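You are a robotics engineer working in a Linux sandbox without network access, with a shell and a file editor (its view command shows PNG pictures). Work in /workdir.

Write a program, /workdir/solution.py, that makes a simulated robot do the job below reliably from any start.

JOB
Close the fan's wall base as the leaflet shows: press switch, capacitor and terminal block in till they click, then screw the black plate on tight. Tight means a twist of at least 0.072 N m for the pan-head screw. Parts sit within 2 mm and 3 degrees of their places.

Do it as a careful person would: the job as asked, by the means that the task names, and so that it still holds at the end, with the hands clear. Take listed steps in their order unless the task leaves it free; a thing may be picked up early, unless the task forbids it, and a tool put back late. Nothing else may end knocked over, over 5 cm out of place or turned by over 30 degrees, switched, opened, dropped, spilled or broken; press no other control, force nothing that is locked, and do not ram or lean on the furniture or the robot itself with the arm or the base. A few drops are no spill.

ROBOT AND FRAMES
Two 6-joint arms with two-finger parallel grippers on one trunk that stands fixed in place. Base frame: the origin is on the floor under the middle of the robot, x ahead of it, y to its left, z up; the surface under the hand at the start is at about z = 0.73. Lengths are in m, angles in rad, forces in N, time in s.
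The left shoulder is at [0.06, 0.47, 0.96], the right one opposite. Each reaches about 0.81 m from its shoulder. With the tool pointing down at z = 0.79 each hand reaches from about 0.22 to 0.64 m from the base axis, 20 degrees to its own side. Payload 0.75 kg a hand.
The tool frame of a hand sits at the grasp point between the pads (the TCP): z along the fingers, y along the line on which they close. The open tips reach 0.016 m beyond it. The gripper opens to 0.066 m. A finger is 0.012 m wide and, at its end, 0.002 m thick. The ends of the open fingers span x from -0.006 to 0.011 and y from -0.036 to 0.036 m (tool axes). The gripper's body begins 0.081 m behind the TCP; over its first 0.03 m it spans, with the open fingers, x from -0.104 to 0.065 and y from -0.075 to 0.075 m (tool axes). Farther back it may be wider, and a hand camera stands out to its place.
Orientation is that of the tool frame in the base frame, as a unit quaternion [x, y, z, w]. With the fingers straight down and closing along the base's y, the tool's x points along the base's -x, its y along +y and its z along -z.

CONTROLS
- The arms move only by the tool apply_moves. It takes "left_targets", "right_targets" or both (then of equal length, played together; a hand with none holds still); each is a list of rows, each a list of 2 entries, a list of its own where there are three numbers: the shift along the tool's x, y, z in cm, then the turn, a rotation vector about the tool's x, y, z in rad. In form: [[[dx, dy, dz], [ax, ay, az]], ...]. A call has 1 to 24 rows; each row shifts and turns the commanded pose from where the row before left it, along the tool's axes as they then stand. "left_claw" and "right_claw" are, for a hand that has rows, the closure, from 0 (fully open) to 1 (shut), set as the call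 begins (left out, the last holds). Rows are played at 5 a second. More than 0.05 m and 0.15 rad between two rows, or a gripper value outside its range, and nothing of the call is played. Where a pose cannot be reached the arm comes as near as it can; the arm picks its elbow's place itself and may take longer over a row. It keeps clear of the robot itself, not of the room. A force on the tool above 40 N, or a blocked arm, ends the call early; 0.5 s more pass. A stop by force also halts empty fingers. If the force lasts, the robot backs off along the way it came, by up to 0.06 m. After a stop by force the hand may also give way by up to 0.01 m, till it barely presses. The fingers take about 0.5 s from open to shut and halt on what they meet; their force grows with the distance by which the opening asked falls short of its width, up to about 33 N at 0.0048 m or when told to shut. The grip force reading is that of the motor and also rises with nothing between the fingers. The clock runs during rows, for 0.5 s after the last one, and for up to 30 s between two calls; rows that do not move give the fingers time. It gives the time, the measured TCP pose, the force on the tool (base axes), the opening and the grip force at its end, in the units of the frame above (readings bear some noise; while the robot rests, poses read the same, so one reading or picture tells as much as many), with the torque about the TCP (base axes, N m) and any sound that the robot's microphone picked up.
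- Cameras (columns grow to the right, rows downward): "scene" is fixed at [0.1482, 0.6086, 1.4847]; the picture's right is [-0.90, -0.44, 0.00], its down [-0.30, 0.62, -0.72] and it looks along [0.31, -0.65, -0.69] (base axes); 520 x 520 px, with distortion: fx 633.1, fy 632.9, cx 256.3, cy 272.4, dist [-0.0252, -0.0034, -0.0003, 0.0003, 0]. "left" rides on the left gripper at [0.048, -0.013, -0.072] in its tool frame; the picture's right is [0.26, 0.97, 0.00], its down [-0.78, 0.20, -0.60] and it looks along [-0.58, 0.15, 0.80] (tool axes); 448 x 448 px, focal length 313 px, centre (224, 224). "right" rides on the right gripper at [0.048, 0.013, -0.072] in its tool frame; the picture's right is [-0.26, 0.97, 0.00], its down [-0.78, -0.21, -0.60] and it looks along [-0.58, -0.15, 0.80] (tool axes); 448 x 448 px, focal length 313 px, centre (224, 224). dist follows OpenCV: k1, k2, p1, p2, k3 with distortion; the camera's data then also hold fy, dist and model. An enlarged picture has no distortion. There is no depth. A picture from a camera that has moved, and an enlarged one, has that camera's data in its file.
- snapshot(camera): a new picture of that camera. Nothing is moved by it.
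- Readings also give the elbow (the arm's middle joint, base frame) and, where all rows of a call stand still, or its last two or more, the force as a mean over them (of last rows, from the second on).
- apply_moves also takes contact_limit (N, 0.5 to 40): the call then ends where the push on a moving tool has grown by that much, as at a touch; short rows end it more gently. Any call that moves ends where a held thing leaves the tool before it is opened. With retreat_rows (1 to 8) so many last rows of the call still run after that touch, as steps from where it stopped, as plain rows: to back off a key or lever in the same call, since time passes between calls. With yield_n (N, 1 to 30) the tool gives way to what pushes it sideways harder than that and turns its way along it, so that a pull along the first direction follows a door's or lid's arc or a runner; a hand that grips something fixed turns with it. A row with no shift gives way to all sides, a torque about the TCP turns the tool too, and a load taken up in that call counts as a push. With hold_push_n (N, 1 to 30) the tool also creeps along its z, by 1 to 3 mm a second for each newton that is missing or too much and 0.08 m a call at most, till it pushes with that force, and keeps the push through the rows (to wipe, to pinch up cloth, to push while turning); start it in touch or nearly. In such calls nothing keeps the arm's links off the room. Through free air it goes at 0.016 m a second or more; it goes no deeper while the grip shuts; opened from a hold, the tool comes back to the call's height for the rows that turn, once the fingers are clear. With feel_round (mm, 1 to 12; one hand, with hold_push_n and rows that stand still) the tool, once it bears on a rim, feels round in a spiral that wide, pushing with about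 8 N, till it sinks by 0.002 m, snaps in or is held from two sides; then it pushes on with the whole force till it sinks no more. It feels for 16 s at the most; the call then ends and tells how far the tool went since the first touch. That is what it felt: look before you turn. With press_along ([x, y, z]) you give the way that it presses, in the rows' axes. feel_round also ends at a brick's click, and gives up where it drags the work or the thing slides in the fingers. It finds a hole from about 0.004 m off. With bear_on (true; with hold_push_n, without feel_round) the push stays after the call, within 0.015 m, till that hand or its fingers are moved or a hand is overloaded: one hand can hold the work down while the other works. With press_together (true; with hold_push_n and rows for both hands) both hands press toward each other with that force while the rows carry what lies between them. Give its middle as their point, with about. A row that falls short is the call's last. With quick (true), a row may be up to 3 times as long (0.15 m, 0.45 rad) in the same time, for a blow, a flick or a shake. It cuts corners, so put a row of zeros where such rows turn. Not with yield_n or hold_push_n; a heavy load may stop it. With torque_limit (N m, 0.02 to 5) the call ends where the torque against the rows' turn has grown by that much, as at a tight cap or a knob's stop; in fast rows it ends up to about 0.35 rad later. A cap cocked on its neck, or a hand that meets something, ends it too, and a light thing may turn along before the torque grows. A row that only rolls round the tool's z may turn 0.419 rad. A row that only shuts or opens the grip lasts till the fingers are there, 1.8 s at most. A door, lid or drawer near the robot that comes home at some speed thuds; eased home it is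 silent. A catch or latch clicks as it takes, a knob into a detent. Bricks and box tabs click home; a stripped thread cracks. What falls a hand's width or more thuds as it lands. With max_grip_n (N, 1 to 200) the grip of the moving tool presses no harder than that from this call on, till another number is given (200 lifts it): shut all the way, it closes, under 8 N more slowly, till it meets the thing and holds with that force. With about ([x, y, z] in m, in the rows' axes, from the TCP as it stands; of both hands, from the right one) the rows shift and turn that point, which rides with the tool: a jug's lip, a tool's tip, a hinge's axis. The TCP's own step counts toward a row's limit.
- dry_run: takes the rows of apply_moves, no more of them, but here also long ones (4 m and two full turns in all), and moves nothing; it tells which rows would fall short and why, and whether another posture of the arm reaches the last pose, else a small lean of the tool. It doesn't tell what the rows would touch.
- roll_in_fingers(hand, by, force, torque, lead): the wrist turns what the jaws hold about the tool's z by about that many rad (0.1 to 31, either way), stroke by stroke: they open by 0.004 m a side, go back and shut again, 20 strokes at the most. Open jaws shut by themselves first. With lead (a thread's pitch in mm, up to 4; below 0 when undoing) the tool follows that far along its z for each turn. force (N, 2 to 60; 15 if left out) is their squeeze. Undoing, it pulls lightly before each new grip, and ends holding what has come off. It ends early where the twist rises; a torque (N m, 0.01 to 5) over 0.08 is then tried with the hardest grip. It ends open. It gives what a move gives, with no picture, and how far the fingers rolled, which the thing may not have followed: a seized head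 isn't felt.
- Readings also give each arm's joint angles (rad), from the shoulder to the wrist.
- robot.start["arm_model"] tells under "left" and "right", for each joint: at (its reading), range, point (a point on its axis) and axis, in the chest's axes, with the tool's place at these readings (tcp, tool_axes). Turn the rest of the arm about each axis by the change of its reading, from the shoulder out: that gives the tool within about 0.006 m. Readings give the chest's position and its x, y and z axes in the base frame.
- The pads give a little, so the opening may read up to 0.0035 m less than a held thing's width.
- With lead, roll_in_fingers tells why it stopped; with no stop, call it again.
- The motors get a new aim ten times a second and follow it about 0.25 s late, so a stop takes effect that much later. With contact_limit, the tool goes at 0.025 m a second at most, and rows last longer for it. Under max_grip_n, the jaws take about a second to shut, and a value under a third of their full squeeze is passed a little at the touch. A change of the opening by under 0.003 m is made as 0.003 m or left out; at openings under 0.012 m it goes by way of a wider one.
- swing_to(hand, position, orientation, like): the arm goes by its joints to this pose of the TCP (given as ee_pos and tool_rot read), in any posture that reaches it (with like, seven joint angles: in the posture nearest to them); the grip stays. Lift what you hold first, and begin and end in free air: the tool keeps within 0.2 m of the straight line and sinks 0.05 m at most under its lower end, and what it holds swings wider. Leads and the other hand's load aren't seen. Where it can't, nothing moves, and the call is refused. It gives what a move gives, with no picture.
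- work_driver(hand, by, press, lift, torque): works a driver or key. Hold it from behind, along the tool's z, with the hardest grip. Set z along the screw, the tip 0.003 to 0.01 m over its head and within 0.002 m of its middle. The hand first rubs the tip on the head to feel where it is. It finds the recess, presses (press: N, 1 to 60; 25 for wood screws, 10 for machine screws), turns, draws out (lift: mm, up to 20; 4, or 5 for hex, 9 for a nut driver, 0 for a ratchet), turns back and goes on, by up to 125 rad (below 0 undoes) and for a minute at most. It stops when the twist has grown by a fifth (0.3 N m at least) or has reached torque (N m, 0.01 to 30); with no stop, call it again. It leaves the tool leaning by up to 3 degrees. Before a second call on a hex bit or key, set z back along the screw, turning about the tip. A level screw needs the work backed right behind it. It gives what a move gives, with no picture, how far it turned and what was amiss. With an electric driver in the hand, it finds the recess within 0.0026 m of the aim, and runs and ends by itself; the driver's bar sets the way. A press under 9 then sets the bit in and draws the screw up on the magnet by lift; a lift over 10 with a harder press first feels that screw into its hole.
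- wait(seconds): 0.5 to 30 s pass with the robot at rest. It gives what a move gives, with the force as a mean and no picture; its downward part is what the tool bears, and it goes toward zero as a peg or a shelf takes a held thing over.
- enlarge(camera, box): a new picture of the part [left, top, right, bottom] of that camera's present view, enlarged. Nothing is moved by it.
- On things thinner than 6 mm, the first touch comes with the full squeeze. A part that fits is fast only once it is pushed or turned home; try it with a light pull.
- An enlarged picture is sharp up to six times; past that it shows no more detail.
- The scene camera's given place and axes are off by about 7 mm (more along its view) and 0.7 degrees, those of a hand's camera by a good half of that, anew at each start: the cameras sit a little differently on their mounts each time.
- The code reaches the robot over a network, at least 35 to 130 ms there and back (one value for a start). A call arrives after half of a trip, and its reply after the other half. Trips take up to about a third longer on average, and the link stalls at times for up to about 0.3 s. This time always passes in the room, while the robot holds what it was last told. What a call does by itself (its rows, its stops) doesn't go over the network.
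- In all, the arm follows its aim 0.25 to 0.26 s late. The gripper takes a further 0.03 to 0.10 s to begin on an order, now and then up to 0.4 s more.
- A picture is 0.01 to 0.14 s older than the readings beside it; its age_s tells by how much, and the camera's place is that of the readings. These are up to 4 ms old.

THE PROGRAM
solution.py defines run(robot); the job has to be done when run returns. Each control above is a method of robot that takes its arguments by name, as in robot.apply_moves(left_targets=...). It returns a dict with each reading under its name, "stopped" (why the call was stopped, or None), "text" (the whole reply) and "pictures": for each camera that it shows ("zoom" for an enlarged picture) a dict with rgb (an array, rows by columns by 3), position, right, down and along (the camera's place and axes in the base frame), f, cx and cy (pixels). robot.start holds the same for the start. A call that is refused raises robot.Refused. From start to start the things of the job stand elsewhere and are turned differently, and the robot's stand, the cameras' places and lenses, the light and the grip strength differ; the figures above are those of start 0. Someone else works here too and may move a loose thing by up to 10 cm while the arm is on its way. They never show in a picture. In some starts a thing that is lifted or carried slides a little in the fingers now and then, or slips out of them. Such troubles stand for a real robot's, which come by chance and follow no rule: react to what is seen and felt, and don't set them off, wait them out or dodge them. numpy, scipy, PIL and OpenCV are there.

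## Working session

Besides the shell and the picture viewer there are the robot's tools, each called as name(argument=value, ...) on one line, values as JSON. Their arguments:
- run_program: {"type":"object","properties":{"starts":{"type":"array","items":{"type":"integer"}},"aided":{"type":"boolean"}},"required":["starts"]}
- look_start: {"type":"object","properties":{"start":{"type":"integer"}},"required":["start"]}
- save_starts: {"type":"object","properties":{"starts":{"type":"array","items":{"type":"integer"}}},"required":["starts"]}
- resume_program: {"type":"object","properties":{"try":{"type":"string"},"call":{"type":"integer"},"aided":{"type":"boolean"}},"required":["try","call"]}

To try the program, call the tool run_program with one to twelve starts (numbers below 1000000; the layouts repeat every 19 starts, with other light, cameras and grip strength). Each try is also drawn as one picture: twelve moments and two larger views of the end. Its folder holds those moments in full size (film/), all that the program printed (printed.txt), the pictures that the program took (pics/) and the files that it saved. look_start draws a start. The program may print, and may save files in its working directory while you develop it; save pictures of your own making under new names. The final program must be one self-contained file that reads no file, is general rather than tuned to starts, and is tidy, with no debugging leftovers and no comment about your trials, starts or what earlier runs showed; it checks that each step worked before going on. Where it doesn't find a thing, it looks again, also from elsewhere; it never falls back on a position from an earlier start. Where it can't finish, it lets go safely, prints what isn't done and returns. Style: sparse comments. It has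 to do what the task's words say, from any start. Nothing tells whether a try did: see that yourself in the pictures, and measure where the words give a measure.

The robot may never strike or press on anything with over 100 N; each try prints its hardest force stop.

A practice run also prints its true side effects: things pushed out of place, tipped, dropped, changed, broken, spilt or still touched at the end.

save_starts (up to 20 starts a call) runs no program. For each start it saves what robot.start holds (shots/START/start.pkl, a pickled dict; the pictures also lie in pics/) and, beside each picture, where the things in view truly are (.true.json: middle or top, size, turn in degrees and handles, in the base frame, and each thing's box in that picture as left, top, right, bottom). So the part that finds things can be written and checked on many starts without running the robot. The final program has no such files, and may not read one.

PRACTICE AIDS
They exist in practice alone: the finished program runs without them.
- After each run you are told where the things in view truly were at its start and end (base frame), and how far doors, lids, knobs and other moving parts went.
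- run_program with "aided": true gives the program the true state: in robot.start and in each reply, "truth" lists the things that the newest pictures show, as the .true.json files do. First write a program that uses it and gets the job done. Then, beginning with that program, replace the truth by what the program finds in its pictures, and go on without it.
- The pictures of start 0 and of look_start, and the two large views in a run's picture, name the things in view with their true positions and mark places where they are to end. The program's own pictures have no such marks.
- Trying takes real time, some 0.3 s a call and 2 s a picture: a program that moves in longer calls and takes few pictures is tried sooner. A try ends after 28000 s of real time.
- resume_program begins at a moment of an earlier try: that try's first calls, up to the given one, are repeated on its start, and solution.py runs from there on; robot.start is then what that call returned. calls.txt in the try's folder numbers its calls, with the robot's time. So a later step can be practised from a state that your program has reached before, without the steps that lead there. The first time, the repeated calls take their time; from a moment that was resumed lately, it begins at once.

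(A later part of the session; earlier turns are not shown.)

```bash
cd /workdir && ls lib && wc -l lib/*.py && cat lib/i_screws.py
```

```text
a_geom.py
b_arm.py
c_vision.py
d_things.py
d_types.py
e_world.py
f_rig.py
g_bench.py
h_hand.py
i_plate.py
i_screws.py
j_job.py
z_dev.py
   122 lib/a_geom.py
   154 lib/b_arm.py
   303 lib/c_vision.py
    67 lib/d_things.py
   171 lib/d_types.py
    83 lib/e_world.py
   413 lib/f_rig.py
   211 lib/g_bench.py
   242 lib/h_hand.py
   219 lib/i_plate.py
   284 lib/i_screws.py
   251 lib/j_job.py
    79 lib/z_dev.py
  2599 total
# The screws: dropped into their holes by the left hand, then turned between the fingertips

TIGHT = 0.072
LEAD = 0.8 * MM / (2 * np.pi)
HEAD_TOP, HEAD_HEIGHT, SCREW_TIP = 8 * MM, 4.2 * MM, -8.2 * MM
STANDING, ENTERED = 4.8 * MM, 4.7 * MM
HOLE_EDGES = [("any", arc(0 * Z, 3, 24))]
RING_EDGES = [("any", np.vstack([arc(8 * Z, 3.6, 32), arc(8 * Z, 2.85, 28)]))]
ROUND_HEAD = 15 * MM
WRIST = 2.85


def screw_at(boss, height):
    """The pose of an upright screw whose head is some way above the plate."""
    return frame(np.array([*boss, PLATE_TOP]) * MM + Z * (height + HEAD_HEIGHT - HEAD_TOP))


def recess(view, pose):
    """The look of a head's recess, as a unit vector."""
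    patch = sample(np.log(view.rgb.mean(2) + 20), overhead(view, carry(pose, Z * HEAD_TOP), 2.6 * MM, 0.1 * MM)[1])
    patch = (blur(patch, 1) - blur(patch, 5))[np.hypot(*np.mgrid[-26:27, -26:27]) < 24]
    return unit(patch - patch.mean())


def fit_ring(view, poses, window, play):
    """The pose, near one of these, that puts the ring on a screw's head where a view shows it; and how well."""
    def edges(view, T):
        return RING_EDGES + [("any", *silhouette(view, T, SCREW.solids[:1], 8))]

    fits, reaches = [], np.array([0.5, 0.4, 0.3, 0.25, 0.2, 0.15]) * MM
    for _, guess in match([view], edges, poses, 0.012, (window, window, 0), 0.2 * MM)[:3]:
        sight = unit(carry(guess, Z * HEAD_TOP) - view.pose[:3, 3])
        fits += [fit(lambda *_: RING_EDGES, [view], moved(guess, sight * d * MM), spread_of(3 * MM, play), reaches)
                 for d in (0, -4, 4)]
    seen, _, share = max(fits, key=lambda result: result[2])
    return seen, share


class Screws:
    def __init__(self, bench, hand):
        self.bench, self.rig, self.hand = bench, bench.rig, hand
        self.tried, self.twists = set(), {}

    def side_views(self, hole):
        """Views of the held screw, each placed by the hole that it shows, and the tool's pose in them."""
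        rig, tool = self.rig, self.rig.left.pose()
        views, sights, good = [], [], []
        across = tool[:3, 1] * np.sign(tool[:3, 1] @ (rig.right.shoulder - hole))
        ahead = unit(tool[:3, 2] * (1, 1, 0))
        for side in (across + 0.7 * Z, across + 1.2 * ahead + Z, ahead + Z, across - 0.6 * ahead + Z):
            try:
                shot = rig.look(rig.right, hole, 0.17, side=side, avoid=sights)
            except OutOfReach:
                continue
            view, now = shot.zoom(hole + Z * 0.009, 0.022), rig.left.pose()
            sights.append(unit(hole - view.pose[:3, 3]))
            view.hide_fingers(now, rig.left.gap, 0)
            view.hidden |= view.mask([carry(now @ self.hand.hold, solid) for solid in SCREW.solids])
            score, guess = match([view], lambda *_: HOLE_EDGES, [frame(hole)], 5 * MM, (5 * MM, 5 * MM, 0), 0.25 * MM)[0]
            reaches = np.array([0.6, 0.4, 0.3, 0.2]) * MM
            seen, _, share = fit(lambda *_: HOLE_EDGES, [view], guess, spread_of(MM, 0.01), reaches, floor=0.01)
            share *= view.shows(view.project(carry(seen, HOLE_EDGES[0][1][:, :3]))).mean() ** 0.5
            log("hole", shot.arm.side, (seen[:3, 3] - hole) * 1000, sights[-1], "score %.2f share %.2f" % (score, share))  # dbg
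            keep_view(view, "hole", carry(seen, HOLE_EDGES[0][1][:, :3]), pose=seen)  # dbg
            if score + share > 0.88 and share > 0.4:
                view.pose, view.hidden = tool @ inv(now) @ moved(view.pose, hole - seen[:3, 3]), 0 * view.hidden
                views.append(view)
                good.append(sights[-1])
            if any(angle(a, b) > 30 * DEG for a in good for b in good):
                break
        if not views:
            raise Trouble("a hole in the plate cannot be seen")
        return views, tool

    def insert(self, boss):
        rig, hand, arm = self.rig, self.hand, self.rig.left
        goal = hand.fetch(SCREW, lambda: [rig.housing @ screw_at(boss, 6 * MM) @ spin for spin in SCREW.spins])
        hole = carry(rig.housing, np.array([*boss, PLATE_TOP]) * MM)
        hand.bring(goal, 19 * MM)
        self.tried.add(boss)
        offset = np.zeros(3)
        for count in range(5):
            rig.settle(arm, hole + offset + Z * 11 * MM, carry(hand.hold, Z * SCREW_TIP), 1.5 * MM, 4)
            views, tool = self.side_views(hole)
            seen, share = SCREW.search_in_fingers(views, moved(tool @ hand.hold, -offset), tool, spread_of(2 * MM, 0.12))
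            [keep_view(view, "side", carry(seen, SCREW.corners), pose=seen) for view in views]  # dbg
            log("side", (carry(seen, Z * SCREW_TIP) - hole) * 1000, "believed", (carry(tool @ hand.hold, Z * SCREW_TIP) - offset - hole) * 1000, seen[:3, 2], "share %.2f" % share)  # dbg
            if share < 0.4:
                raise Trouble("the screw cannot be seen in the fingers")
            offset = carry(tool @ hand.hold, Z * 5 * MM) - carry(seen, Z * 5 * MM)
            hand.hold = inv(tool) @ moved(seen, offset)
            if angle(seen[:3, 2], Z) > 8 * DEG:
                rig.park(rig.right)
                upright = frame(goal[:3, 3], rot(np.cross(seen[:3, 2], Z)) @ seen[:3, :3])
                hand.check_room(upright)
                rig.glide(arm, moved(upright, offset + Z * 19 * MM) @ inv(hand.hold), pace=5 * MM, rest=1)
            elif self.dip(hole + offset, 0.8 * count):
                rig.park(rig.right)
                hand.let_go()
                return
        raise Trouble("the screw does not go into its hole")

    def dip(self, hole, first):
        """Feel the held screw into a hole, trying round it from a first heading. Tells if it went in; else lifts it again."""
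        rig, arm = self.rig, self.rig.left
        tip = carry(self.hand.hold, Z * SCREW_TIP)
        for aside in [0 * Z] + [1.5 * MM * heading(first + a) for a in np.arange(4) * np.pi / 2]:
            if carry(arm.pose(), tip)[2] < hole[2] + MM:
                rig.settle(arm, np.r_[carry(arm.pose(), tip)[:2], hole[2] + 2 * MM], tip, MM, 2, 1)
            rig.lower(arm, hole + aside + Z * 1.8 * MM, tip, 0.5 * MM)
            log("   dip from", (carry(arm.pose(), tip) - hole) * 1000, "aside", aside * 1000)  # dbg
            entry = rig.descend(arm, hole + aside - Z * 2.7 * MM, tip)
            if entry[2] < hole[2] - 1.5 * MM:
                if rig.descend(arm, np.r_[entry[:2], hole[2] - 7.5 * MM], tip)[2] > hole[2] - ENTERED:
                    rig.feel_round(arm, 5, 2 * MM)
                    log("   felt to", (carry(arm.pose(), tip) - hole) * 1000)  # dbg
                    rig.settle(arm, np.r_[(entry + hole + aside)[:2] / 2, carry(arm.pose(), tip)[2]], tip, MM, 3)
                break
        self.hand.check_hold()
        depth = (hole - carry(arm.pose(), tip))[2]
        log("   dip", (carry(arm.pose(), tip) - hole) * 1000)  # dbg
        keep_view(Shot(rig, rig.right).zoom(hole + Z * 0.008, 0.022), "in")  # dbg
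        if depth < ENTERED:
            rig.glide(arm, moved(arm.pose(), Z * (depth + 0.011)), pace=4 * MM, rest=1, free=False)
        return depth >= ENTERED

    def is_in(self, boss):
        """Look from several sides whether a screw stands in a hole; if none does, one may have toppled there."""
        rig, bench, pose = self.rig, self.bench, self.rig.housing @ screw_at(boss, STANDING / 2)
        for side in (Z, (-0.4, 0.3, 1), (0.2, 0.4, 1)):
            rig.look(rig.left, pose[:3, 3], 0.14, side=side)
            if self.find_head(rig.left, pose, 4 * MM):
                bench.loose = [thing for thing in bench.loose if norm((thing.place - pose[:3, 3])[:2]) > 7 * MM]
                bench.chart()
                return True
        bench.mislay(SCREW, pose[:3, 3] + Z * 5 * MM)
        return False

    def clear_round(self, boss):
        """Take away a screw that lies beside the one in a hole."""
        rig, bench, standing = self.rig, self.bench, Thing(SCREW, screw_at(boss, STANDING))
        place = carry(rig.housing, standing.place)
        rig.park(rig.right)
        bench.fitted.append(standing)
        try:
            bench.recover(place)
            for thing in list(bench.loose):
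                if norm(thing.place - place) < 0.025 and thing in bench.loose and bench.locate(thing):
                    self.hand.move_away(thing)
        finally:
            bench.fitted.remove(standing)

    def find_head(self, arm, pose, window=3 * MM):
        """Where to grip a screw that stands or leans in its hole, and the look of its recess; None if it is not seen."""
        view = Shot(self.rig, arm).zoom(carry(pose, Z * HEAD_TOP), 0.012)
        seen, share = fit_ring(view, [pose], window, 0.02)
        if share < 0.82:
            top = frame(Z * HEAD_TOP)
            poses = [pose @ top @ turn(0.3 * heading(a)) @ inv(top) for a in np.arange(12) * np.pi / 6]
            leant, better = fit_ring(view, poses, window, 0.05)
            if better > max(0.8, share + 0.12) and angle(leant[:3, 2], Z) < 24 * DEG:
                seen, share = leant, better
        keep_view(view, "head", carry(seen, RING_EDGES[0][1][:, :3]), pose=seen)  # dbg
        log("head", (seen - pose)[:3, 3] * 1000, "share %.2f lean %.0f" % (share, angle(seen[:3, 2], Z) / DEG))  # dbg
        return (frame(carry(seen, Z * 2 * MM) - Z * 2 * MM), recess(view, seen)) if share > 0.68 else None

    def roll(self, arm, to, gap, push=0.0):
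        """Set the fingers, then roll the wrist alone to an angle that grows clockwise, bearing down meanwhile."""
        idle = arm.aim(arm.q)
        bearing = arm.bearing(arm.q, -Z * push, Z * TIP[2])
        commands = [idle] * (2 if gap else 3) + [bearing] + [np.r_[command[:5], arm.sign * to] for command in (bearing, idle)]
        reply = self.rig.play({arm: commands}, gap=gap)
        arm.lead = np.zeros(6)
        return reply

    def feel(self, arm, by, steps):
        """Roll the wrist slowly on; gives the mean torque against it."""
        torques = []
        for _ in range(steps):
            commands = [arm.command + np.eye(6)[5] * arm.sign * by / steps * k / 3 for k in (1, 2, 3)]
            reply = self.rig.play({arm: commands})
            torques.append(-arm.chain(arm.q)[2][:3, 2] @ reply[arm.side + "_ft_torque"])
        log("   feel", np.array(torques) * 1000)  # dbg
        return np.mean(torques[1:])

    def hover(self, boss):
        """Bring the nearer hand over a head. Gives the arm, and the wrist's angles between which its fingers clear the rim."""
        rig = self.rig
        pose, outward = rig.housing @ screw_at(boss, STANDING / 2), np.array(boss) - (0, 60.5 if boss[1] > 0 else -84.5)
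        tool = frame(carry(pose, Z * 0.002), leaning(yaw_of(rig.housing) + np.arctan2(outward[1], outward[0]), 0))
        arm = min(rig.arms, key=lambda arm: norm(arm.shoulder - tool[:3, 3]))
        inward = arm.sign * (arm.solve(tool) - arm.errors[:6])[5]
        first, last = max(inward - 1.4, -WRIST), min(inward + 1.4, WRIST)
        tool = tool @ turn(Z * ((first + last) / 2 - inward))
        rig.park(rig.other(arm))
        rig.travel(arm, moved(tool, Z * 0.055), gap=ROUND_HEAD)
        rig.glide(arm, moved(tool, Z * (TIP[2] + 0.013)), pace=8 * MM, rest=1)
        return arm, first, last

    def straddle(self, arm, boss, first, last):
        """Lower the fingers round a head. Gives the screw's pose and the plate's level as felt."""
        rig = self.rig
        for to in ((first + last) / 2, first, last):
            self.roll(arm, to, ROUND_HEAD)
            found = self.find_head(arm, rig.housing @ screw_at(boss, STANDING / 2), 6 * MM)
            if found:
                break
        else:
            raise Trouble("a screw's head cannot be seen")
        self.roll(arm, (first + last) / 2, ROUND_HEAD)
        pose, tips = found[0], Z * TIP[2]
        level = np.r_[pose[:2, 3], TABLE + PLATE_TOP * MM]
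        rig.lower(arm, level + Z * 4 * MM, tips)
        rig.lean_on(arm, -Z * 5, tips, arm.joints(moved(arm.pose(), level - carry(arm.pose(), tips))))
        floor = carry(arm.pose(), tips)[2]
        log("floor", arm.side, (floor - level[2]) / MM, "head over it", (pose[2, 3] + HEAD_TOP - HEAD_HEIGHT - floor) / MM, first, last)  # dbg
        rig.lean_on(arm, Z * 0.5, tips)
        if floor > level[2] + 3.8 * MM:
            rig.rise(arm)
            self.clear_round(boss)
            raise Trouble("something kept the fingers off the plate")
        rig.settle(arm, np.r_[pose[:2, 3], floor + 3.5 * MM], tips, height=1)
        pose = (self.find_head(arm, pose, 4 * MM) or found)[0]
        rig.settle(arm, np.r_[pose[:2, 3], floor + 3.5 * MM], tips, 0.8 * MM, height=1)
        return pose, floor

    def tighten(self, boss):
        """Run a screw down stroke by stroke, then turn on till it has held against the hardest grip several times."""
        rig = self.rig
        arm, *span = self.hover(boss)
        idle = self.feel(arm, 0.4, 8)
        pose, floor = self.straddle(arm, boss, *span)
        middle, sweep = np.mean(span), np.ptp(span)
        origin, before, stalls, unseen, twists = pose, None, 0, 0, []
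        height = pose[2, 3] + HEAD_TOP - HEAD_HEIGHT - floor
        for count in range(70):
            strokes = [(0, 2 * WRIST, 1.9), (middle, 0.75 * np.pi, 0.65 if sweep > 2.3 else 9), (middle, 1.14, 0.5)]
            centre, length = next(((c, a) for c, a, least in strokes if height > least * MM and not stalls), (middle, np.pi / 4))
            last = length == np.pi / 4
            self.roll(arm, centre - length / 2, ROUND_HEAD)
            found = self.find_head(arm, pose)
            unseen = 0 if found else unseen + 1
            if unseen > 3:
                raise Trouble("a screw's head cannot be seen")
            pose, look = found or (pose, None)
            if norm((pose - origin)[:2, 3]) > 8 * MM:
                raise Trouble("the housing is being dragged along")
            height = pose[2, 3] + HEAD_TOP - HEAD_HEIGHT - floor
            likeness = 0 if before is None or look is None else before @ look
            stalls += likeness > 0.35 and (last or height < 1.2 * MM)
            log("stroke %.2f height %.2f like %.2f stalls %d" % (length, height / MM, likeness, stalls), (pose - origin)[:2, 3] * 1000, np.array(twists), screw_truth(pose))  # dbg
            if stalls >= 6 and np.max(twists, initial=0) >= TIGHT or stalls >= 11:
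                break
            level = max(height + 0.3 * MM, 2.9 * MM) if length > np.pi else max(height, 0) + 0.7 * MM
            pads = np.array([(2 if last else 0.7) * MM, 0, TIP[2]])
            if rig.settle(arm, np.r_[pose[:2, 3], floor + level], pads, height=1.2) > 2 * MM:
                log("   not there")  # dbg
                rig.reset(arm)
                before = None
                continue
            log("   at", (carry(arm.pose(), Z * TIP[2]) - np.r_[pose[:2, 3], floor]) * 1000)  # dbg
            try:
                if last and stalls:
                    self.roll(arm, centre - length / 2, 0.0)
                    twists.append(self.feel(arm, length, 5) - idle)
                else:
                    self.roll(arm, centre + length / 2, 0.0, min(2.5 + count / 3, 6) * (length > np.pi and height > 3.5 * MM))
            except Trouble as trouble:
                log("stroke:", trouble)  # dbg
                look = None
            log("   grip %.1f" % (arm.gap / MM), (carry(arm.pose(), Z * TIP[2]) - np.r_[pose[:2, 3], floor]) * 1000, "head in tool", carry(inv(arm.pose()), carry(pose, Z * 5 * MM)) * 1000, SPY[0].last.get(arm.side + "_gripper_force"), arm.force)  # dbg
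            if not found and arm.gap < EMPTY:
                raise Trouble("the fingers have lost a screw's head")
            before = look if 6.8 * MM < arm.gap < 9 * MM else None
            height -= length * LEAD
        log("TWIST", arm.side, boss, "idle %.3f" % idle, "after", np.array([(self.roll(arm, middle - np.pi / 8, ROUND_HEAD), self.feel(arm, np.pi / 4, 5))[1] for _ in range(4)]) * 1000, (np.array(twists) + idle) * 1000)  # dbg
        rig.rise(arm)
        if stalls < 6 or height > 2 * MM:
            raise Trouble("a screw does not go home")
        self.twists[boss] = max(twists, default=0.0)
        self.bench.fitted.append(Thing(SCREW, screw_at(boss, 0)))
        self.bench.chart()
        if arm is rig.right:
            rig.park(arm)
```

```bash
cd /workdir && cat lib/h_hand.py
```

```text
# Picking up and putting down

OPENING = 9 * MM
EMPTY = 1.5 * MM


class Hand:
    """Handles the small things with the left arm."""

    def __init__(self, bench):
        self.bench, self.rig, self.arm = bench, bench.rig, bench.rig.left
        self.thing = self.hold = None
        self.misses = []

    def ease(self, tools, widths, give, among=True):
        """How easy these grips are, if the fingers may stay higher by some give: 1 at best, below 0 where one cannot be had."""
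        ease = np.full(len(tools), -1.0)
        k = np.nonzero(among & (tools[:, 2, 2] < -0.55))[0]
        slack = np.minimum(self.arm.slack(tools[k]), self.arm.slack(moved(tools[k], Z * 0.045))) - 0.03
        for width in np.unique(widths[k[slack > 0]]):
            chosen = (slack > 0) & (widths[k] == width)
            T = tools[k[chosen]]
            ends, rest = self.rig.world.rooms(T, width + OPENING)
            wider = self.rig.world.above(carry(T, finger_points(width + OPENING + 5 * MM)[0]), False).min(1)
            margins = slack[chosen] / 0.15, (ends + give) / (2.5 * MM - 0.7 * give), (rest - 3 * MM) / (8 * MM)
            least = np.minimum(np.min(margins, 0), 1)
            ease[k[chosen]] = least * np.where(least > 0, (1 - 0.3 * (wider < -give)) * (0.85 - 0.15 * T[:, 2, 2]), 1)
        for miss in self.misses:
            alike = (norm(tools[:, :3, 3] - miss[:3, 3]) < 0.015) & ((tools[:, :3, :3] * miss[:3, :3]).sum((1, 2)) > 2.9)
            ease[alike & (ease > 0)] *= 0.3
        return ease

    def ease_at(self, kind, pose, among=True):
        """The ease of each of a kind's own grips on a thing at a pose."""
        off_centre = norm(carry(kind.grips, TIP[None] - BITE * Z)[:, 0]) * (kind is not SCREW)
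        return self.ease(pose @ kind.grips, kind.widths, kind.give, among) * (1 - off_centre / 0.06)

    def pinch(self, thing):
        """A rough grip from whatever side is free, good enough to move a thing elsewhere; its width and its ease."""
        corners = carry(thing.pose, thing.kind.corners) - thing.place
        height = max(corners[:, 2].max() - 8 * MM, -MM)
        corners, grips = corners[corners[:, 2] > height - 5 * MM], []
        for a, aside in itertools.product(np.arange(0, 180, 10) * DEG, (0, 0.3, -0.3, 0.6, -0.6)):
            span, across = corners @ heading(a), corners @ heading(a + np.pi / 2)
            offset = np.clip(aside * thing.kind.reach, across.min() - MM, across.max() + MM)
            spot = heading(a) * (span.max() + span.min()) / 2 + heading(a + np.pi / 2) * offset + Z * height
            grips += [(*grip, 1 - abs(aside)) for grip in grips_round(heading(a), Z, np.ptp(span), [thing.place + spot])]
        tools, widths, centred = (np.array(column) for column in zip(*grips))
        ease = self.ease(tools, widths, thing.kind.give, widths < WIDEST - OPENING)
        k = np.argmax(ease * centred / widths)
        return inv(thing.pose) @ tools[k], widths[k], ease[k]

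    def clearings(self):
        """Some free, level places where a thing can be put down and taken anew."""
        world = self.rig.world
        spots = np.array([(x, y, 0) for x in np.arange(0.3, 0.62, 0.02) for y in np.arange(0.12, 0.44, 0.02)])
        rings = spots[:, None] + np.vstack([drum(r, (0,), n=20) for r in (0, 8, 17, 27)])
        levels = world.level(rings, world.wide)
        spots[:, 2] = levels[:, 0]
        board = carry(inv(self.rig.board), spots) / MM
        safe = np.where(spots[:, 2] > TABLE + MM, board[:, 1] < 370, spots[:, 1] < self.bench.home[1, 3] + 0.5)
        flat = (np.ptp(world.level(rings), axis=1) < MM) & (levels.max(1) < spots[:, 2] + MM)
        spots = spots[flat & safe & (spots[:, 2] < TABLE + 0.012)]
        around = spots[:, None] + np.vstack([drum(r, (0,)) for r in (45, 70, 110)])
        crowd = np.maximum(0, world.level(around, world.wide) - spots[:, 2:])
        chosen = []
        for spot in spots[np.argsort(crowd.mean(1) + 0.03 * norm(spots - (0.45, 0.25, TABLE)))]:
            if len(chosen) < 3 and all(norm(spot - other) > 0.07 for other in chosen):
                chosen.append(spot)
        return chosen

    def plan(self, thing, goals, content):
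        """The thing's pose, a grip on it, where to put it on the way to a goal (None if nowhere), and how easy that is."""
        kind = thing.kind
        poses = [thing.pose @ spin for spin in (kind.spins if kind is SCREW and abs(thing.pose[2, 2]) > 0.9 else kind.spins[:1])]
        eases = np.array([self.ease_at(kind, pose) for pose in poses])
        here, spin = eases.max(0), eases.argmax(0)
        last = kind.fitting * np.max([self.ease_at(kind, goal, kind.fitting > 0) for goal in goals], 0)
        options = [(np.minimum(here, last), None)]
        if options[0][0].max() < content:
            stages = []
            for spot, (release, rest), yaw in itertools.product(self.clearings(), kind.rests, np.arange(0, 360, 20) * DEG):
                put, lying = (moved(turn(Z * yaw) @ T, spot - Z * carry(T, kind.corners)[:, 2].min()) for T in (release, rest))
                stages += [(put @ s, lying @ s) for s in (kind.spins if kind is not SCREW else kind.spins[:1])]
            takes = [self.ease_at(kind, lying, last > 0) for _, lying in stages]
            onward = np.array([np.minimum(take, last).max() for take in takes])
            for (put, _), value in zip(stages, onward):
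                if value > 0:
                    options.append((0.5 * np.minimum(np.minimum(here, self.ease_at(kind, put, here > 0)), value), put))
            if max(value.max() for value, _ in options) <= 0:
                options += [(0.2 * np.minimum(here, self.ease_at(kind, put, here > 0)), put) for put, _ in stages]
        values, put = max(options, key=lambda option: option[0].max())
        k = values.argmax()
        log("plan", kind.name, "direct %.2f chosen %.2f here %.2f last %.2f" % (options[0][0].max(), values[k], here.max(), last.max()),  # dbg
            "lean %.0f" % (np.arccos(np.clip(-(poses[spin[k]] @ kind.grips[k])[2, 2], -1, 1)) / DEG), None if put is None else twist(put))  # dbg
        return poses[spin[k]], k, put, values[k]

    def pick(self, thing, pose, grip, width, rough=False):
        rig, arm, kind = self.rig, self.arm, thing.kind
        rig.travel(arm, moved(pose @ grip, Z * 0.045), gap=width + OPENING)
        rig.glide(arm, moved(pose @ grip, Z * (kind.reach + 0.006)), pace=10 * MM, rest=1)
        shot = Shot(self.rig, arm)
        spread = spread_along(pose, np.eye(4), (2 * MM, 2 * MM, 0.8 * MM, 0.01, 0.01, 0.03))
        seen, _, share = kind.refine([shot.zoom(pose[:3, 3], 1.5 * kind.size)], pose, spread, 4 * MM)
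        keep(rig, shot, "pregrasp", kind=kind.name, pose=seen)  # dbg
        log("pregrasp", (seen - pose)[:3, 3] * 1000, "share %.2f" % share)  # dbg
        if share < 0.35:
            raise Trouble(f"the {kind.name} is not where it was")
        tool = moved(pose @ grip, (seen - pose)[:3, 3] * (1, 1, 0))
        self.misses.append(tool)
        deeper, margin = (1.5 * MM, -0.3 * MM) if kind is SCREW else (0, 0.3 * MM)
        tool = tool @ frame(Z * deeper)
        tool = moved(tool, Z * np.clip(margin - rig.world.rooms(tool[None], width + OPENING)[0][0], 0, kind.give + deeper + MM))
        miss = norm(rig.alight(arm, carry(tool, TIP)) * (1, 1, 0.65)) if kind is SCREW else rig.lower(arm, carry(tool, TIP))
        if miss > 3 * MM:
            raise Trouble(f"the fingers do not get round the {kind.name}")
        rig.jaws(arm, 0.0)
        log("grip %.1f of %.1f" % (arm.gap / MM, width / MM), (carry(arm.pose(), TIP) - carry(tool, TIP)) * 1000)  # dbg
        if not (EMPTY if rough else width - 4 * MM) < arm.gap < width + 3 * MM:
            raise Trouble(f"the fingers did not close on the {kind.name}")
        self.thing, self.hold = thing, inv(arm.pose()) @ moved(pose, (seen - pose)[:3, 3])
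        self.hold[1, 3] = inv(grip)[1, 3]
        self.bench.loose.remove(thing)
        self.bench.chart()
        rig.rise(arm)
        arm.held = carry(self.hold, kind.corners)
        if not rough:
            self.check_hold()
            self.misses.pop()

    def check_hold(self):
        """Measure how the thing sits in the fingers. Too little of a screw shows there, so it is only felt."""
        arm, kind = self.arm, self.thing.kind
        if arm.gap < 6 * MM:
            raise Trouble(f"the {kind.name} has slipped")
        if kind is SCREW:
            return
        shot = Shot(self.rig, arm)
        pose = shot.tool @ self.hold
        view = shot.zoom(pose[:3, 3], 1.3 * kind.size)
        spread = spread_along(pose, shot.tool, (2 * MM, 0.4 * MM, 2 * MM, 0.03, 0.1, 0.04))
        seen, _, share = kind.refine([view], pose, spread, 4 * MM)
        if share < 0.6:
            log("hold doubtful %.2f" % share)  # dbg
            slid = kind.search_in_fingers([view], pose, shot.tool, spread)
            seen, share = max((seen, share), slid, key=lambda result: result[1])
        keep(self.rig, shot, "hold", kind=kind.name, pose=seen)  # dbg
        log("hold", twist(inv(shot.tool) @ seen @ inv(self.hold))[3:] / DEG, ((inv(shot.tool) @ seen) - self.hold)[:3, 3] * 1000, "share %.2f gap %.1f" % (share, arm.gap / MM))  # dbg
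        if share < 0.35:
            raise Trouble(f"the {kind.name} has slipped")
        self.hold = inv(shot.tool) @ seen
        arm.held = carry(self.hold, kind.corners)

    def bring(self, pose, rise):
        """Carry the thing to some height over a pose, and look at it there."""
        self.rig.travel(self.arm, moved(pose, Z * max(rise + 0.015, 0.045)) @ inv(self.hold))
        self.rig.glide(self.arm, moved(pose, Z * rise) @ inv(self.hold), pace=10 * MM, rest=1)
        self.check_hold()
        self.check_room(pose)

    def check_room(self, pose):
        tool = pose @ inv(self.hold)
        ends, rest = self.rig.world.rooms(tool[None], self.arm.gap)
        log("bring slack %.2f ends %.1f rest %.1f" % (self.arm.slack(tool), ends[0] / MM, rest[0] / MM))  # dbg
        if self.arm.slack(tool) < 0 or ends[0] < -4 * MM or rest[0] < -2 * MM:
            raise Trouble(f"the {self.thing.kind.name} has shifted in the fingers")

    def let_go(self):
        rig, arm = self.rig, self.arm
        pose = arm.pose() @ self.hold
        rig.jaws(arm, arm.gap + OPENING)
        thing, self.thing, arm.held = self.thing, None, None
        thing.pose = pose
        rig.rise(arm, pace=8 * MM)
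        return thing

    def put_down(self, pose):
        self.bring(pose, 0.012)
        self.rig.glide(self.arm, moved(pose, Z * 0.008) @ inv(self.hold))
        self.rig.lower(self.arm, pose[:3, 3], self.hold[:3, 3], 1.5 * MM)
        self.bench.loose.insert(0, self.let_go())
        self.bench.chart()

    def lay_aside(self):
        """Lay the thing down on a clearing, however it sits in the fingers."""
        rig, arm, tools, merits = self.rig, self.arm, [], []
        here, corners = arm.pose(), carry(self.hold, self.thing.kind.corners)
        solid = np.vstack([corners, finger_points(arm.gap)[0], BODY])
        for spot, yaw, righting in itertools.product(self.clearings(), np.arange(-180, 180, 15) * DEG, (0, 0.4, 0.8)):
            tool = turn(Z * yaw) @ turn(righting * np.cross(Z, here[:3, 2])) @ here
            tools.append(moved(tool, spot + Z * MM - np.r_[carry(tool, TIP)[:2], carry(tool, solid)[:, 2].min()]))
            fall = carry(tools[-1], corners)[:, 2].min() - spot[2]
            merits.append((1 - 0.05 * abs(yaw) - 0.1 * righting) / (1 + fall / 0.01))
        tools = np.reshape(tools, (-1, 4, 4))
        slack = np.minimum(arm.slack(tools), arm.slack(moved(tools, Z * 0.045)))
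        ease = np.minimum(np.minimum(slack / 0.2, rig.world.room(tools, arm.gap + OPENING) / (5 * MM) + 1), 1) * merits
        if arm.gap < EMPTY or ease.max(initial=0) <= 0:
            raise Trouble(f"the {self.thing.kind.name} cannot be laid down")
        log("lay aside", twist(tools[ease.argmax()]), ease.max())  # dbg
        rig.travel(arm, moved(tools[ease.argmax()], Z * 0.045))
        rig.glide(arm, tools[ease.argmax()], pace=6 * MM, free=False)
        self.bench.loose.insert(0, self.let_go())
        self.bench.chart()

    def move_away(self, thing):
        """Take a thing in any grip and lay it on a clearing."""
        grip, width, ease = self.pinch(thing)
        if ease > 0:
            self.pick(thing, thing.pose, grip, width, rough=True)
            self.lay_aside()

    def get_free(self):
        """After a mishap: lay down what is still held."""
        if self.thing is not None and self.arm.gap > EMPTY:
            self.bench.lost = carry(self.arm.pose(), TIP)
            self.rig.rise(self.arm)
            self.lay_aside()
        self.forget()

    def forget(self):
        """Note where the thing was lost."""
        if self.thing is not None:
            self.bench.mislay(self.thing.kind, carry(self.arm.pose(), TIP))
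        self.thing = self.arm.held = None

    def fetch(self, kind, goals):
        """Take up a thing of a kind in a grip that lets it be fitted at one of the goals."""
        for content in (0.5, 0.15, 0.15, 0.02, 0.02, 0.02):
            thing = self.bench.find(kind)
            pose, k, put, ease = self.plan(thing, goals(), content)
            if ease < min(content, 0.1) and self.pinch(thing)[2] > max(3 * ease, 0):
                log("pinch")  # dbg
                self.move_away(thing)
            elif ease <= 0:
                self.bench.loose.append(self.bench.loose.pop(self.bench.loose.index(thing)))
                raise Trouble(f"the {kind.name} cannot be gripped where it lies")
            else:
                self.pick(thing, pose, kind.grips[k], kind.widths[k])
                if put is None:
                    return max(goals(), key=lambda goal: self.ease_at(kind, goal, np.arange(len(kind.grips)) == k)[k])
                self.put_down(put)
        raise Trouble(f"the {kind.name} cannot be turned upright")
```

```bash
cd /workdir && cat lib/j_job.py
```

```text
# The job

WORKPLACE = np.array([0.40, 0.04])
NEAREST = 0.205


class Job:
    def __init__(self, robot):
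        self.robot, self.bench = robot, Bench(robot)
        self.rig, self.hand, self.plate = self.bench.rig, Hand(self.bench), Plate(self.bench)
        self.screws = Screws(self.bench, self.hand)

    def get_ready(self):
        """Calibrate both hands' cameras and both arms on the housing."""
        rig, bench = self.rig, self.bench
        for arm in rig.arms:
            rig.swing(arm, arm.joints(parking(arm)))
        bench.chart()
        for arm in (rig.right, rig.left):
            picture, s = self.robot.start["pictures"][arm.side], arm.sign
            for side in (Z, (-0.5, 0, 1), (0, -0.5 * s, 1), (-0.5, -0.5 * s, 1), Z):
                if rig.find_lens(arm, picture):
                    break
                rig.look(arm, carry(rig.housing, Z * 0.05), 0.25, side=side)
                picture = self.robot.snapshot(camera=arm.side)["pictures"][arm.side]
            looks = ((0.36, Z, None), (0.27, Z, s * 1.57), (0.24, (-0.5, 0, 1), 0), (0.24, (0, -0.5 * s, 1), -s * 1.57),
                     (0.22, (-0.5, -0.5 * s, 1), 3.14), (0.2, Z, None))
            if sum(bench.view_housing(arm, distance, side=side, roll=roll) for distance, side, roll in looks) < 4:
                raise Trouble(f"the {arm.side} camera does not find the housing")
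            rig.park(arm)
        bench.home = rig.board

    def drag(self, grips, gap, stops):
        """Slide the board by one of these grips on the housing, so that the housing passes through the stops."""
        rig, arm = self.rig, self.rig.right
        places = [rig.housing] + stops
        joints = np.array([arm.solve(place @ grips) for place in places])
        slack = np.min([arm.slack(moved(place @ grips, Z * rise)) for place in places for rise in (0, 0.05)], 0)
        ease = np.minimum(slack, 0.2) + 0.2 * grips[:, 2, 2] ** 2
        room = np.minimum(rig.world.room(places[0] @ grips, gap), rig.world.rooms(places[-1] @ grips, gap)[1])
        ease[(slack < 0.02) | (room < MM) | ~(abs(np.diff(joints, axis=0)).max((0, 2)) < 1.5)] = -1
        if ease.max() < 0:
            raise Trouble("the housing cannot be gripped")
        grip = grips[ease.argmax()]
        log("drag", ease.max(), np.arccos(np.clip(-grip[2, 2], -1, 1)) / DEG)  # dbg
        rig.travel(arm, moved(rig.housing @ grip, Z * 0.05), gap=gap, rest=1)
        if not self.bench.glance(arm):
            raise Trouble("the housing is not where it was")
        before = rig.housing
        rig.glide(arm, moved(before @ grip, Z * 0.035))
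        rig.glide(arm, before @ grip, pace=8 * MM)
        rig.jaws(arm, 0.0)
        hold = inv(before) @ arm.pose()
        log("gap", arm.gap)  # dbg
        try:
            for place in stops:
                goal = moved(place @ hold, -Z * MM)
                rig.glide(arm, goal, pace=7 * MM, free=False)
                log("  short", twist(inv(place) @ arm.pose() @ inv(hold)) * 1000)  # dbg
                for _ in range(4):
                    miss = (goal - arm.pose())[:3, 3] * (1, 1, 0)
                    step = unit(miss) * min(norm(miss), 0.009)
                    if norm(miss) < 6 * MM or arm.slack(moved(arm.chain(arm.command)[2], step)) < 0.02:
                        break
                    rig.shift(arm, step, 3, free=False)
                    log("  then", twist(inv(place) @ arm.pose() @ inv(hold)) * 1000, arm.force)  # dbg
                rig.lean_on(arm, 0 * Z)
        finally:
            place = arm.pose() @ inv(hold)
            rig.places += np.r_[place[:2, 3], yaw_of(place)] - rig.places[HOUSING]
            rig.unsettle(5 * MM, 0.08, MM)
            if self.bench.plate is not None:
                self.bench.plate = rig.housing @ inv(before) @ self.bench.plate
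            self.bench.chart()
        rig.jaws(arm, gap)
        rig.rise(arm)
        self.bench.find_housing(arm, 2)

    def bring_near(self):
        """Slide the board to where both arms reach the housing from above."""
        rig = self.rig
        self.plate.locate()
        for _ in range(3):
            x, y = rig.housing[:2, 3]
            least = NEAREST + x - carry(self.bench.plate, LID[0])[:, 0].min()
            goal = flat_frame(max(WORKPLACE[0], least), WORKPLACE[1])
            off = twist(inv(goal) @ rig.housing)
            log("off workplace", off * 1000)  # dbg
            if norm(off[:2]) < 0.022 and abs(off[5]) < 8 * DEG:
                rig.park(rig.right)
                return self.bench.find_housing(rig.left, 2)
            stops = [flat_frame(max(WORKPLACE[0] - 0.025, least), y), flat_frame(goal[0, 3], y)] * int(abs(off[1]) > 0.04)
            self.drag(grips_across((-54.8, -15, 34), 9.5 * DEG), 0.022, stops + [goal])
        raise Trouble("the board does not slide to its place")

    def put_back(self):
        """Slide the board back to where it was, a little short so as not to touch what stands behind it."""
        rig, home = self.rig, moved(self.bench.home, -X * 0.012)
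        rig.park(rig.left)
        self.bench.find_housing(rig.right)
        for _ in range(4):
            ends = np.outer((-0.3, 0.3), Y)
            log("off home", (carry(rig.housing, ends) - carry(home, ends)) * 1000)  # dbg
            if norm(carry(rig.housing, ends) - carry(home, ends)).max() < 0.022:
                return
            stops = [flat_frame(min(rig.housing[0, 3], home[0, 3]), home[1, 3], yaw_of(home)), home]
            self.drag(np.vstack([grips_across((0, 10, 65), across) for across in (0, np.pi / 2)]), WIDEST, stops)
        raise Trouble("the board does not slide back")

    def set_in(self, kind):
        """Put a part into its seat."""
        rig, hand, arm = self.rig, self.hand, self.rig.left
        goal = hand.fetch(kind, lambda: [moved(rig.housing @ kind.seat @ spin, Z * 3 * MM) for spin in kind.spins])
        seat, rise = inv(rig.housing) @ goal, 13 * MM - kind.corners[:, 2].min() - kind.half[2]
        for _ in range(3):
            rig.travel(arm, moved(rig.housing @ seat, Z * 0.05) @ inv(hand.hold), rest=2)
            self.bench.glance(arm)
            goal = rig.housing @ seat
            hand.bring(goal, rise)
            rig.glide(arm, moved(goal, Z * (rise - 3 * MM)) @ inv(hand.hold))
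            foot = carry(hand.hold, -Z * kind.half[2])
            for height in np.arange(rise - 4 * MM, 3 * MM, -5 * MM):
                rig.settle(arm, carry(goal, Z * (height - kind.half[2])), foot, 0.8 * MM, 3)
                log("down", carry(inv(rig.housing), carry(arm.pose(), foot)) * 1000)  # dbg
            start = arm.q
            rig.lean_on(arm, np.outer((4, 8, 12), -Z), foot, start)
            log("lean", carry(inv(rig.housing), carry(arm.pose(), foot)) * 1000)  # dbg
            if not rig.clicked and carry(arm.pose(), foot)[2] > TABLE + (SEAT_FLOOR + 1) * MM:
                rig.lean_on(arm, -Z * 2, foot)
                rig.feel_round(arm, 12, 3 * MM)
                log("lean", carry(inv(rig.housing), carry(arm.pose(), foot)) * 1000)  # dbg
            if rig.clicked or carry(arm.pose(), foot)[2] < TABLE + (SEAT_FLOOR + 5.5) * MM:
                rig.lean_on(arm, -Z * 0.5, foot)
                return hand.let_go()
            rig.rise(arm, 0.03, 5 * MM)
        raise Trouble(f"the {kind.name} does not go into its seat")

    def press_home(self, kind):
        """Press on a part with the shut fingers, harder and harder, till it clicks."""
        rig, arm = self.rig, self.rig.left
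        top = carry(rig.housing @ kind.seat, Z * kind.corners[:, 2].max())
        tools = np.array([frame(top, leaning(toward, lean, roll)) @ frame(-TIP) for toward in np.arange(0, 360, 15) * DEG
                          for lean in np.arange(0, 36, 5) * DEG for roll in (0, np.pi)])
        slack = np.minimum(arm.slack(tools), arm.slack(moved(tools, Z * 0.03)))
        tool = tools[np.argmax(np.minimum(slack, 0.3) - 0.5 * np.arccos(-tools[:, 2, 2]))]
        rig.travel(arm, moved(tool, Z * 0.03), gap=0.0)
        rig.glide(arm, moved(tool, Z * 0.012), pace=8 * MM)
        rig.lower(arm, top + Z * 6 * MM)
        start = arm.joints(moved(arm.pose(), -Z * 5 * MM))
        for force in range(4, 52, 4):
            rig.lean_on(arm, -Z * force, start=start, rows=2)
            height = (carry(arm.pose(), TIP) - top)[2]
            log("press", force, (carry(arm.pose(), TIP) - top) * 1000, arm.force)  # dbg
            if rig.clicked or force > 12 and abs(height) > 6 * MM or force > 26 and height > 3.5 * MM:
                break
        if rig.clicked:
            probe(rig, kind, "clicked")  # dbg
            rig.lean_on(arm, -Z * np.clip(force + 8, 24, 36), start=start)
            probe(rig, kind, "harder")  # dbg
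            for end in (-kind.ends, kind.ends):
                rig.lean_on(arm, Z * 0.5)
                rig.settle(arm, carry(arm.pose(), TIP) + Z * 5 * MM, within=MM, tries=2)
                rig.settle(arm, top + rig.housing[:3, 1] * end + Z * 6 * MM, within=MM, tries=3)
                start = arm.joints(moved(arm.pose(), -Z * 5 * MM))
                rig.lean_on(arm, np.outer((5, 15, np.clip(force, 20, 30)), -Z), start=start, rows=2)
                log("end", (carry(arm.pose(), TIP) - top) * 1000)  # dbg
                probe(rig, kind, "end")  # dbg
        rig.lean_on(arm, -Z * 0.5)
        rig.rise(arm)

    def fit_part(self, kind):
        self.rig.clicked = False
        thing = self.set_in(kind)
        try:
            self.press_home(kind)
        finally:
            if self.rig.clicked:
                self.bench.fitted.append(Thing(kind, kind.seat))
            else:
                self.bench.loose.insert(0, thing)
            self.bench.chart()
        if not self.rig.clicked:
            raise Trouble(f"the {kind.name} does not click home")

    def fasten(self, boss):
        """Put a screw in and tighten it, going on from where an earlier attempt got to."""
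        screws = self.screws
        if not (boss in screws.tried and screws.is_in(boss)):
            if screws.tried and not screws.twists and not self.plate.lies_in():
                self.plate.lay_on()
            screws.insert(boss)
        screws.tighten(boss)

    def regroup(self):
        """After a mishap: free both hands and bring them clear."""
        rig = self.rig
        rig.draw_apart()
        for handler in (self.plate, self.hand):
            arm = handler.arm
            try:
                handler.get_free()
            except Trouble:
                handler.forget()
            if arm.squeezing:
                rig.jaws(arm, arm.gap + OPENING)
            if arm.pose()[2, 3] < TABLE + 0.12:
                rig.rise(arm)
            rig.reset(arm)
            self.bench.chart()
            rig.park(arm)

    def steps(self):
        """The steps of the job: a name, what to do, and the hand that looks at the housing before another attempt."""
        rig, bench = self.rig, self.bench
        yield "calibrating", self.get_ready, None
        yield "bringing the board near", self.bring_near, rig.right
        yield "finding the parts", lambda: bench.survey(lambda looks: looks >= 6 and all(map(bench.first, PARTS))), rig.left
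        for kind in PARTS:
            yield f"pressing in the {kind.name}", lambda: bench.has_fitted(kind) or self.fit_part(kind), rig.left
        yield "laying the plate on", self.plate.lay_on, None
        for i, boss in enumerate(BOSSES):
            yield f"fastening screw {i + 1}", lambda: self.fasten(boss), rig.left
        yield "putting the board back", self.put_back, None

    def attempt(self, name, step, looker):
        """Do a step, starting it anew after a mishap. Tells whether it worked."""
        for again in range(10):
            try:
                if again:
                    self.regroup()
                    if looker:
                        self.bench.find_housing(looker)
                step()
                return True
            except (Trouble, self.robot.Refused, ArithmeticError, LookupError, ValueError, cv2.error) as trouble:
                print(f"{name}: {trouble}")
                log("TROUBLE", name, ":", trouble, "call", SPY[0].n, "" if isinstance(trouble, Trouble) else __import__("traceback").format_exc())  # dbg
        return False


def run(robot):
    job = Job(robot)
    steps = job.steps()
    for name, step, looker in steps:
        if not job.attempt(name, step, looker):
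            print("Not done:", ", ".join([name] + [later for later, _, _ in steps]))
            break
    job.attempt("clearing the hands", job.regroup, None)
    for boss, held in job.screws.twists.items():
        verdict = "tight" if held >= TIGHT else "not shown to be tight"
        print(f"Screw {BOSSES.index(boss) + 1} held a twist of {held:.3f} N m: {verdict}")
```

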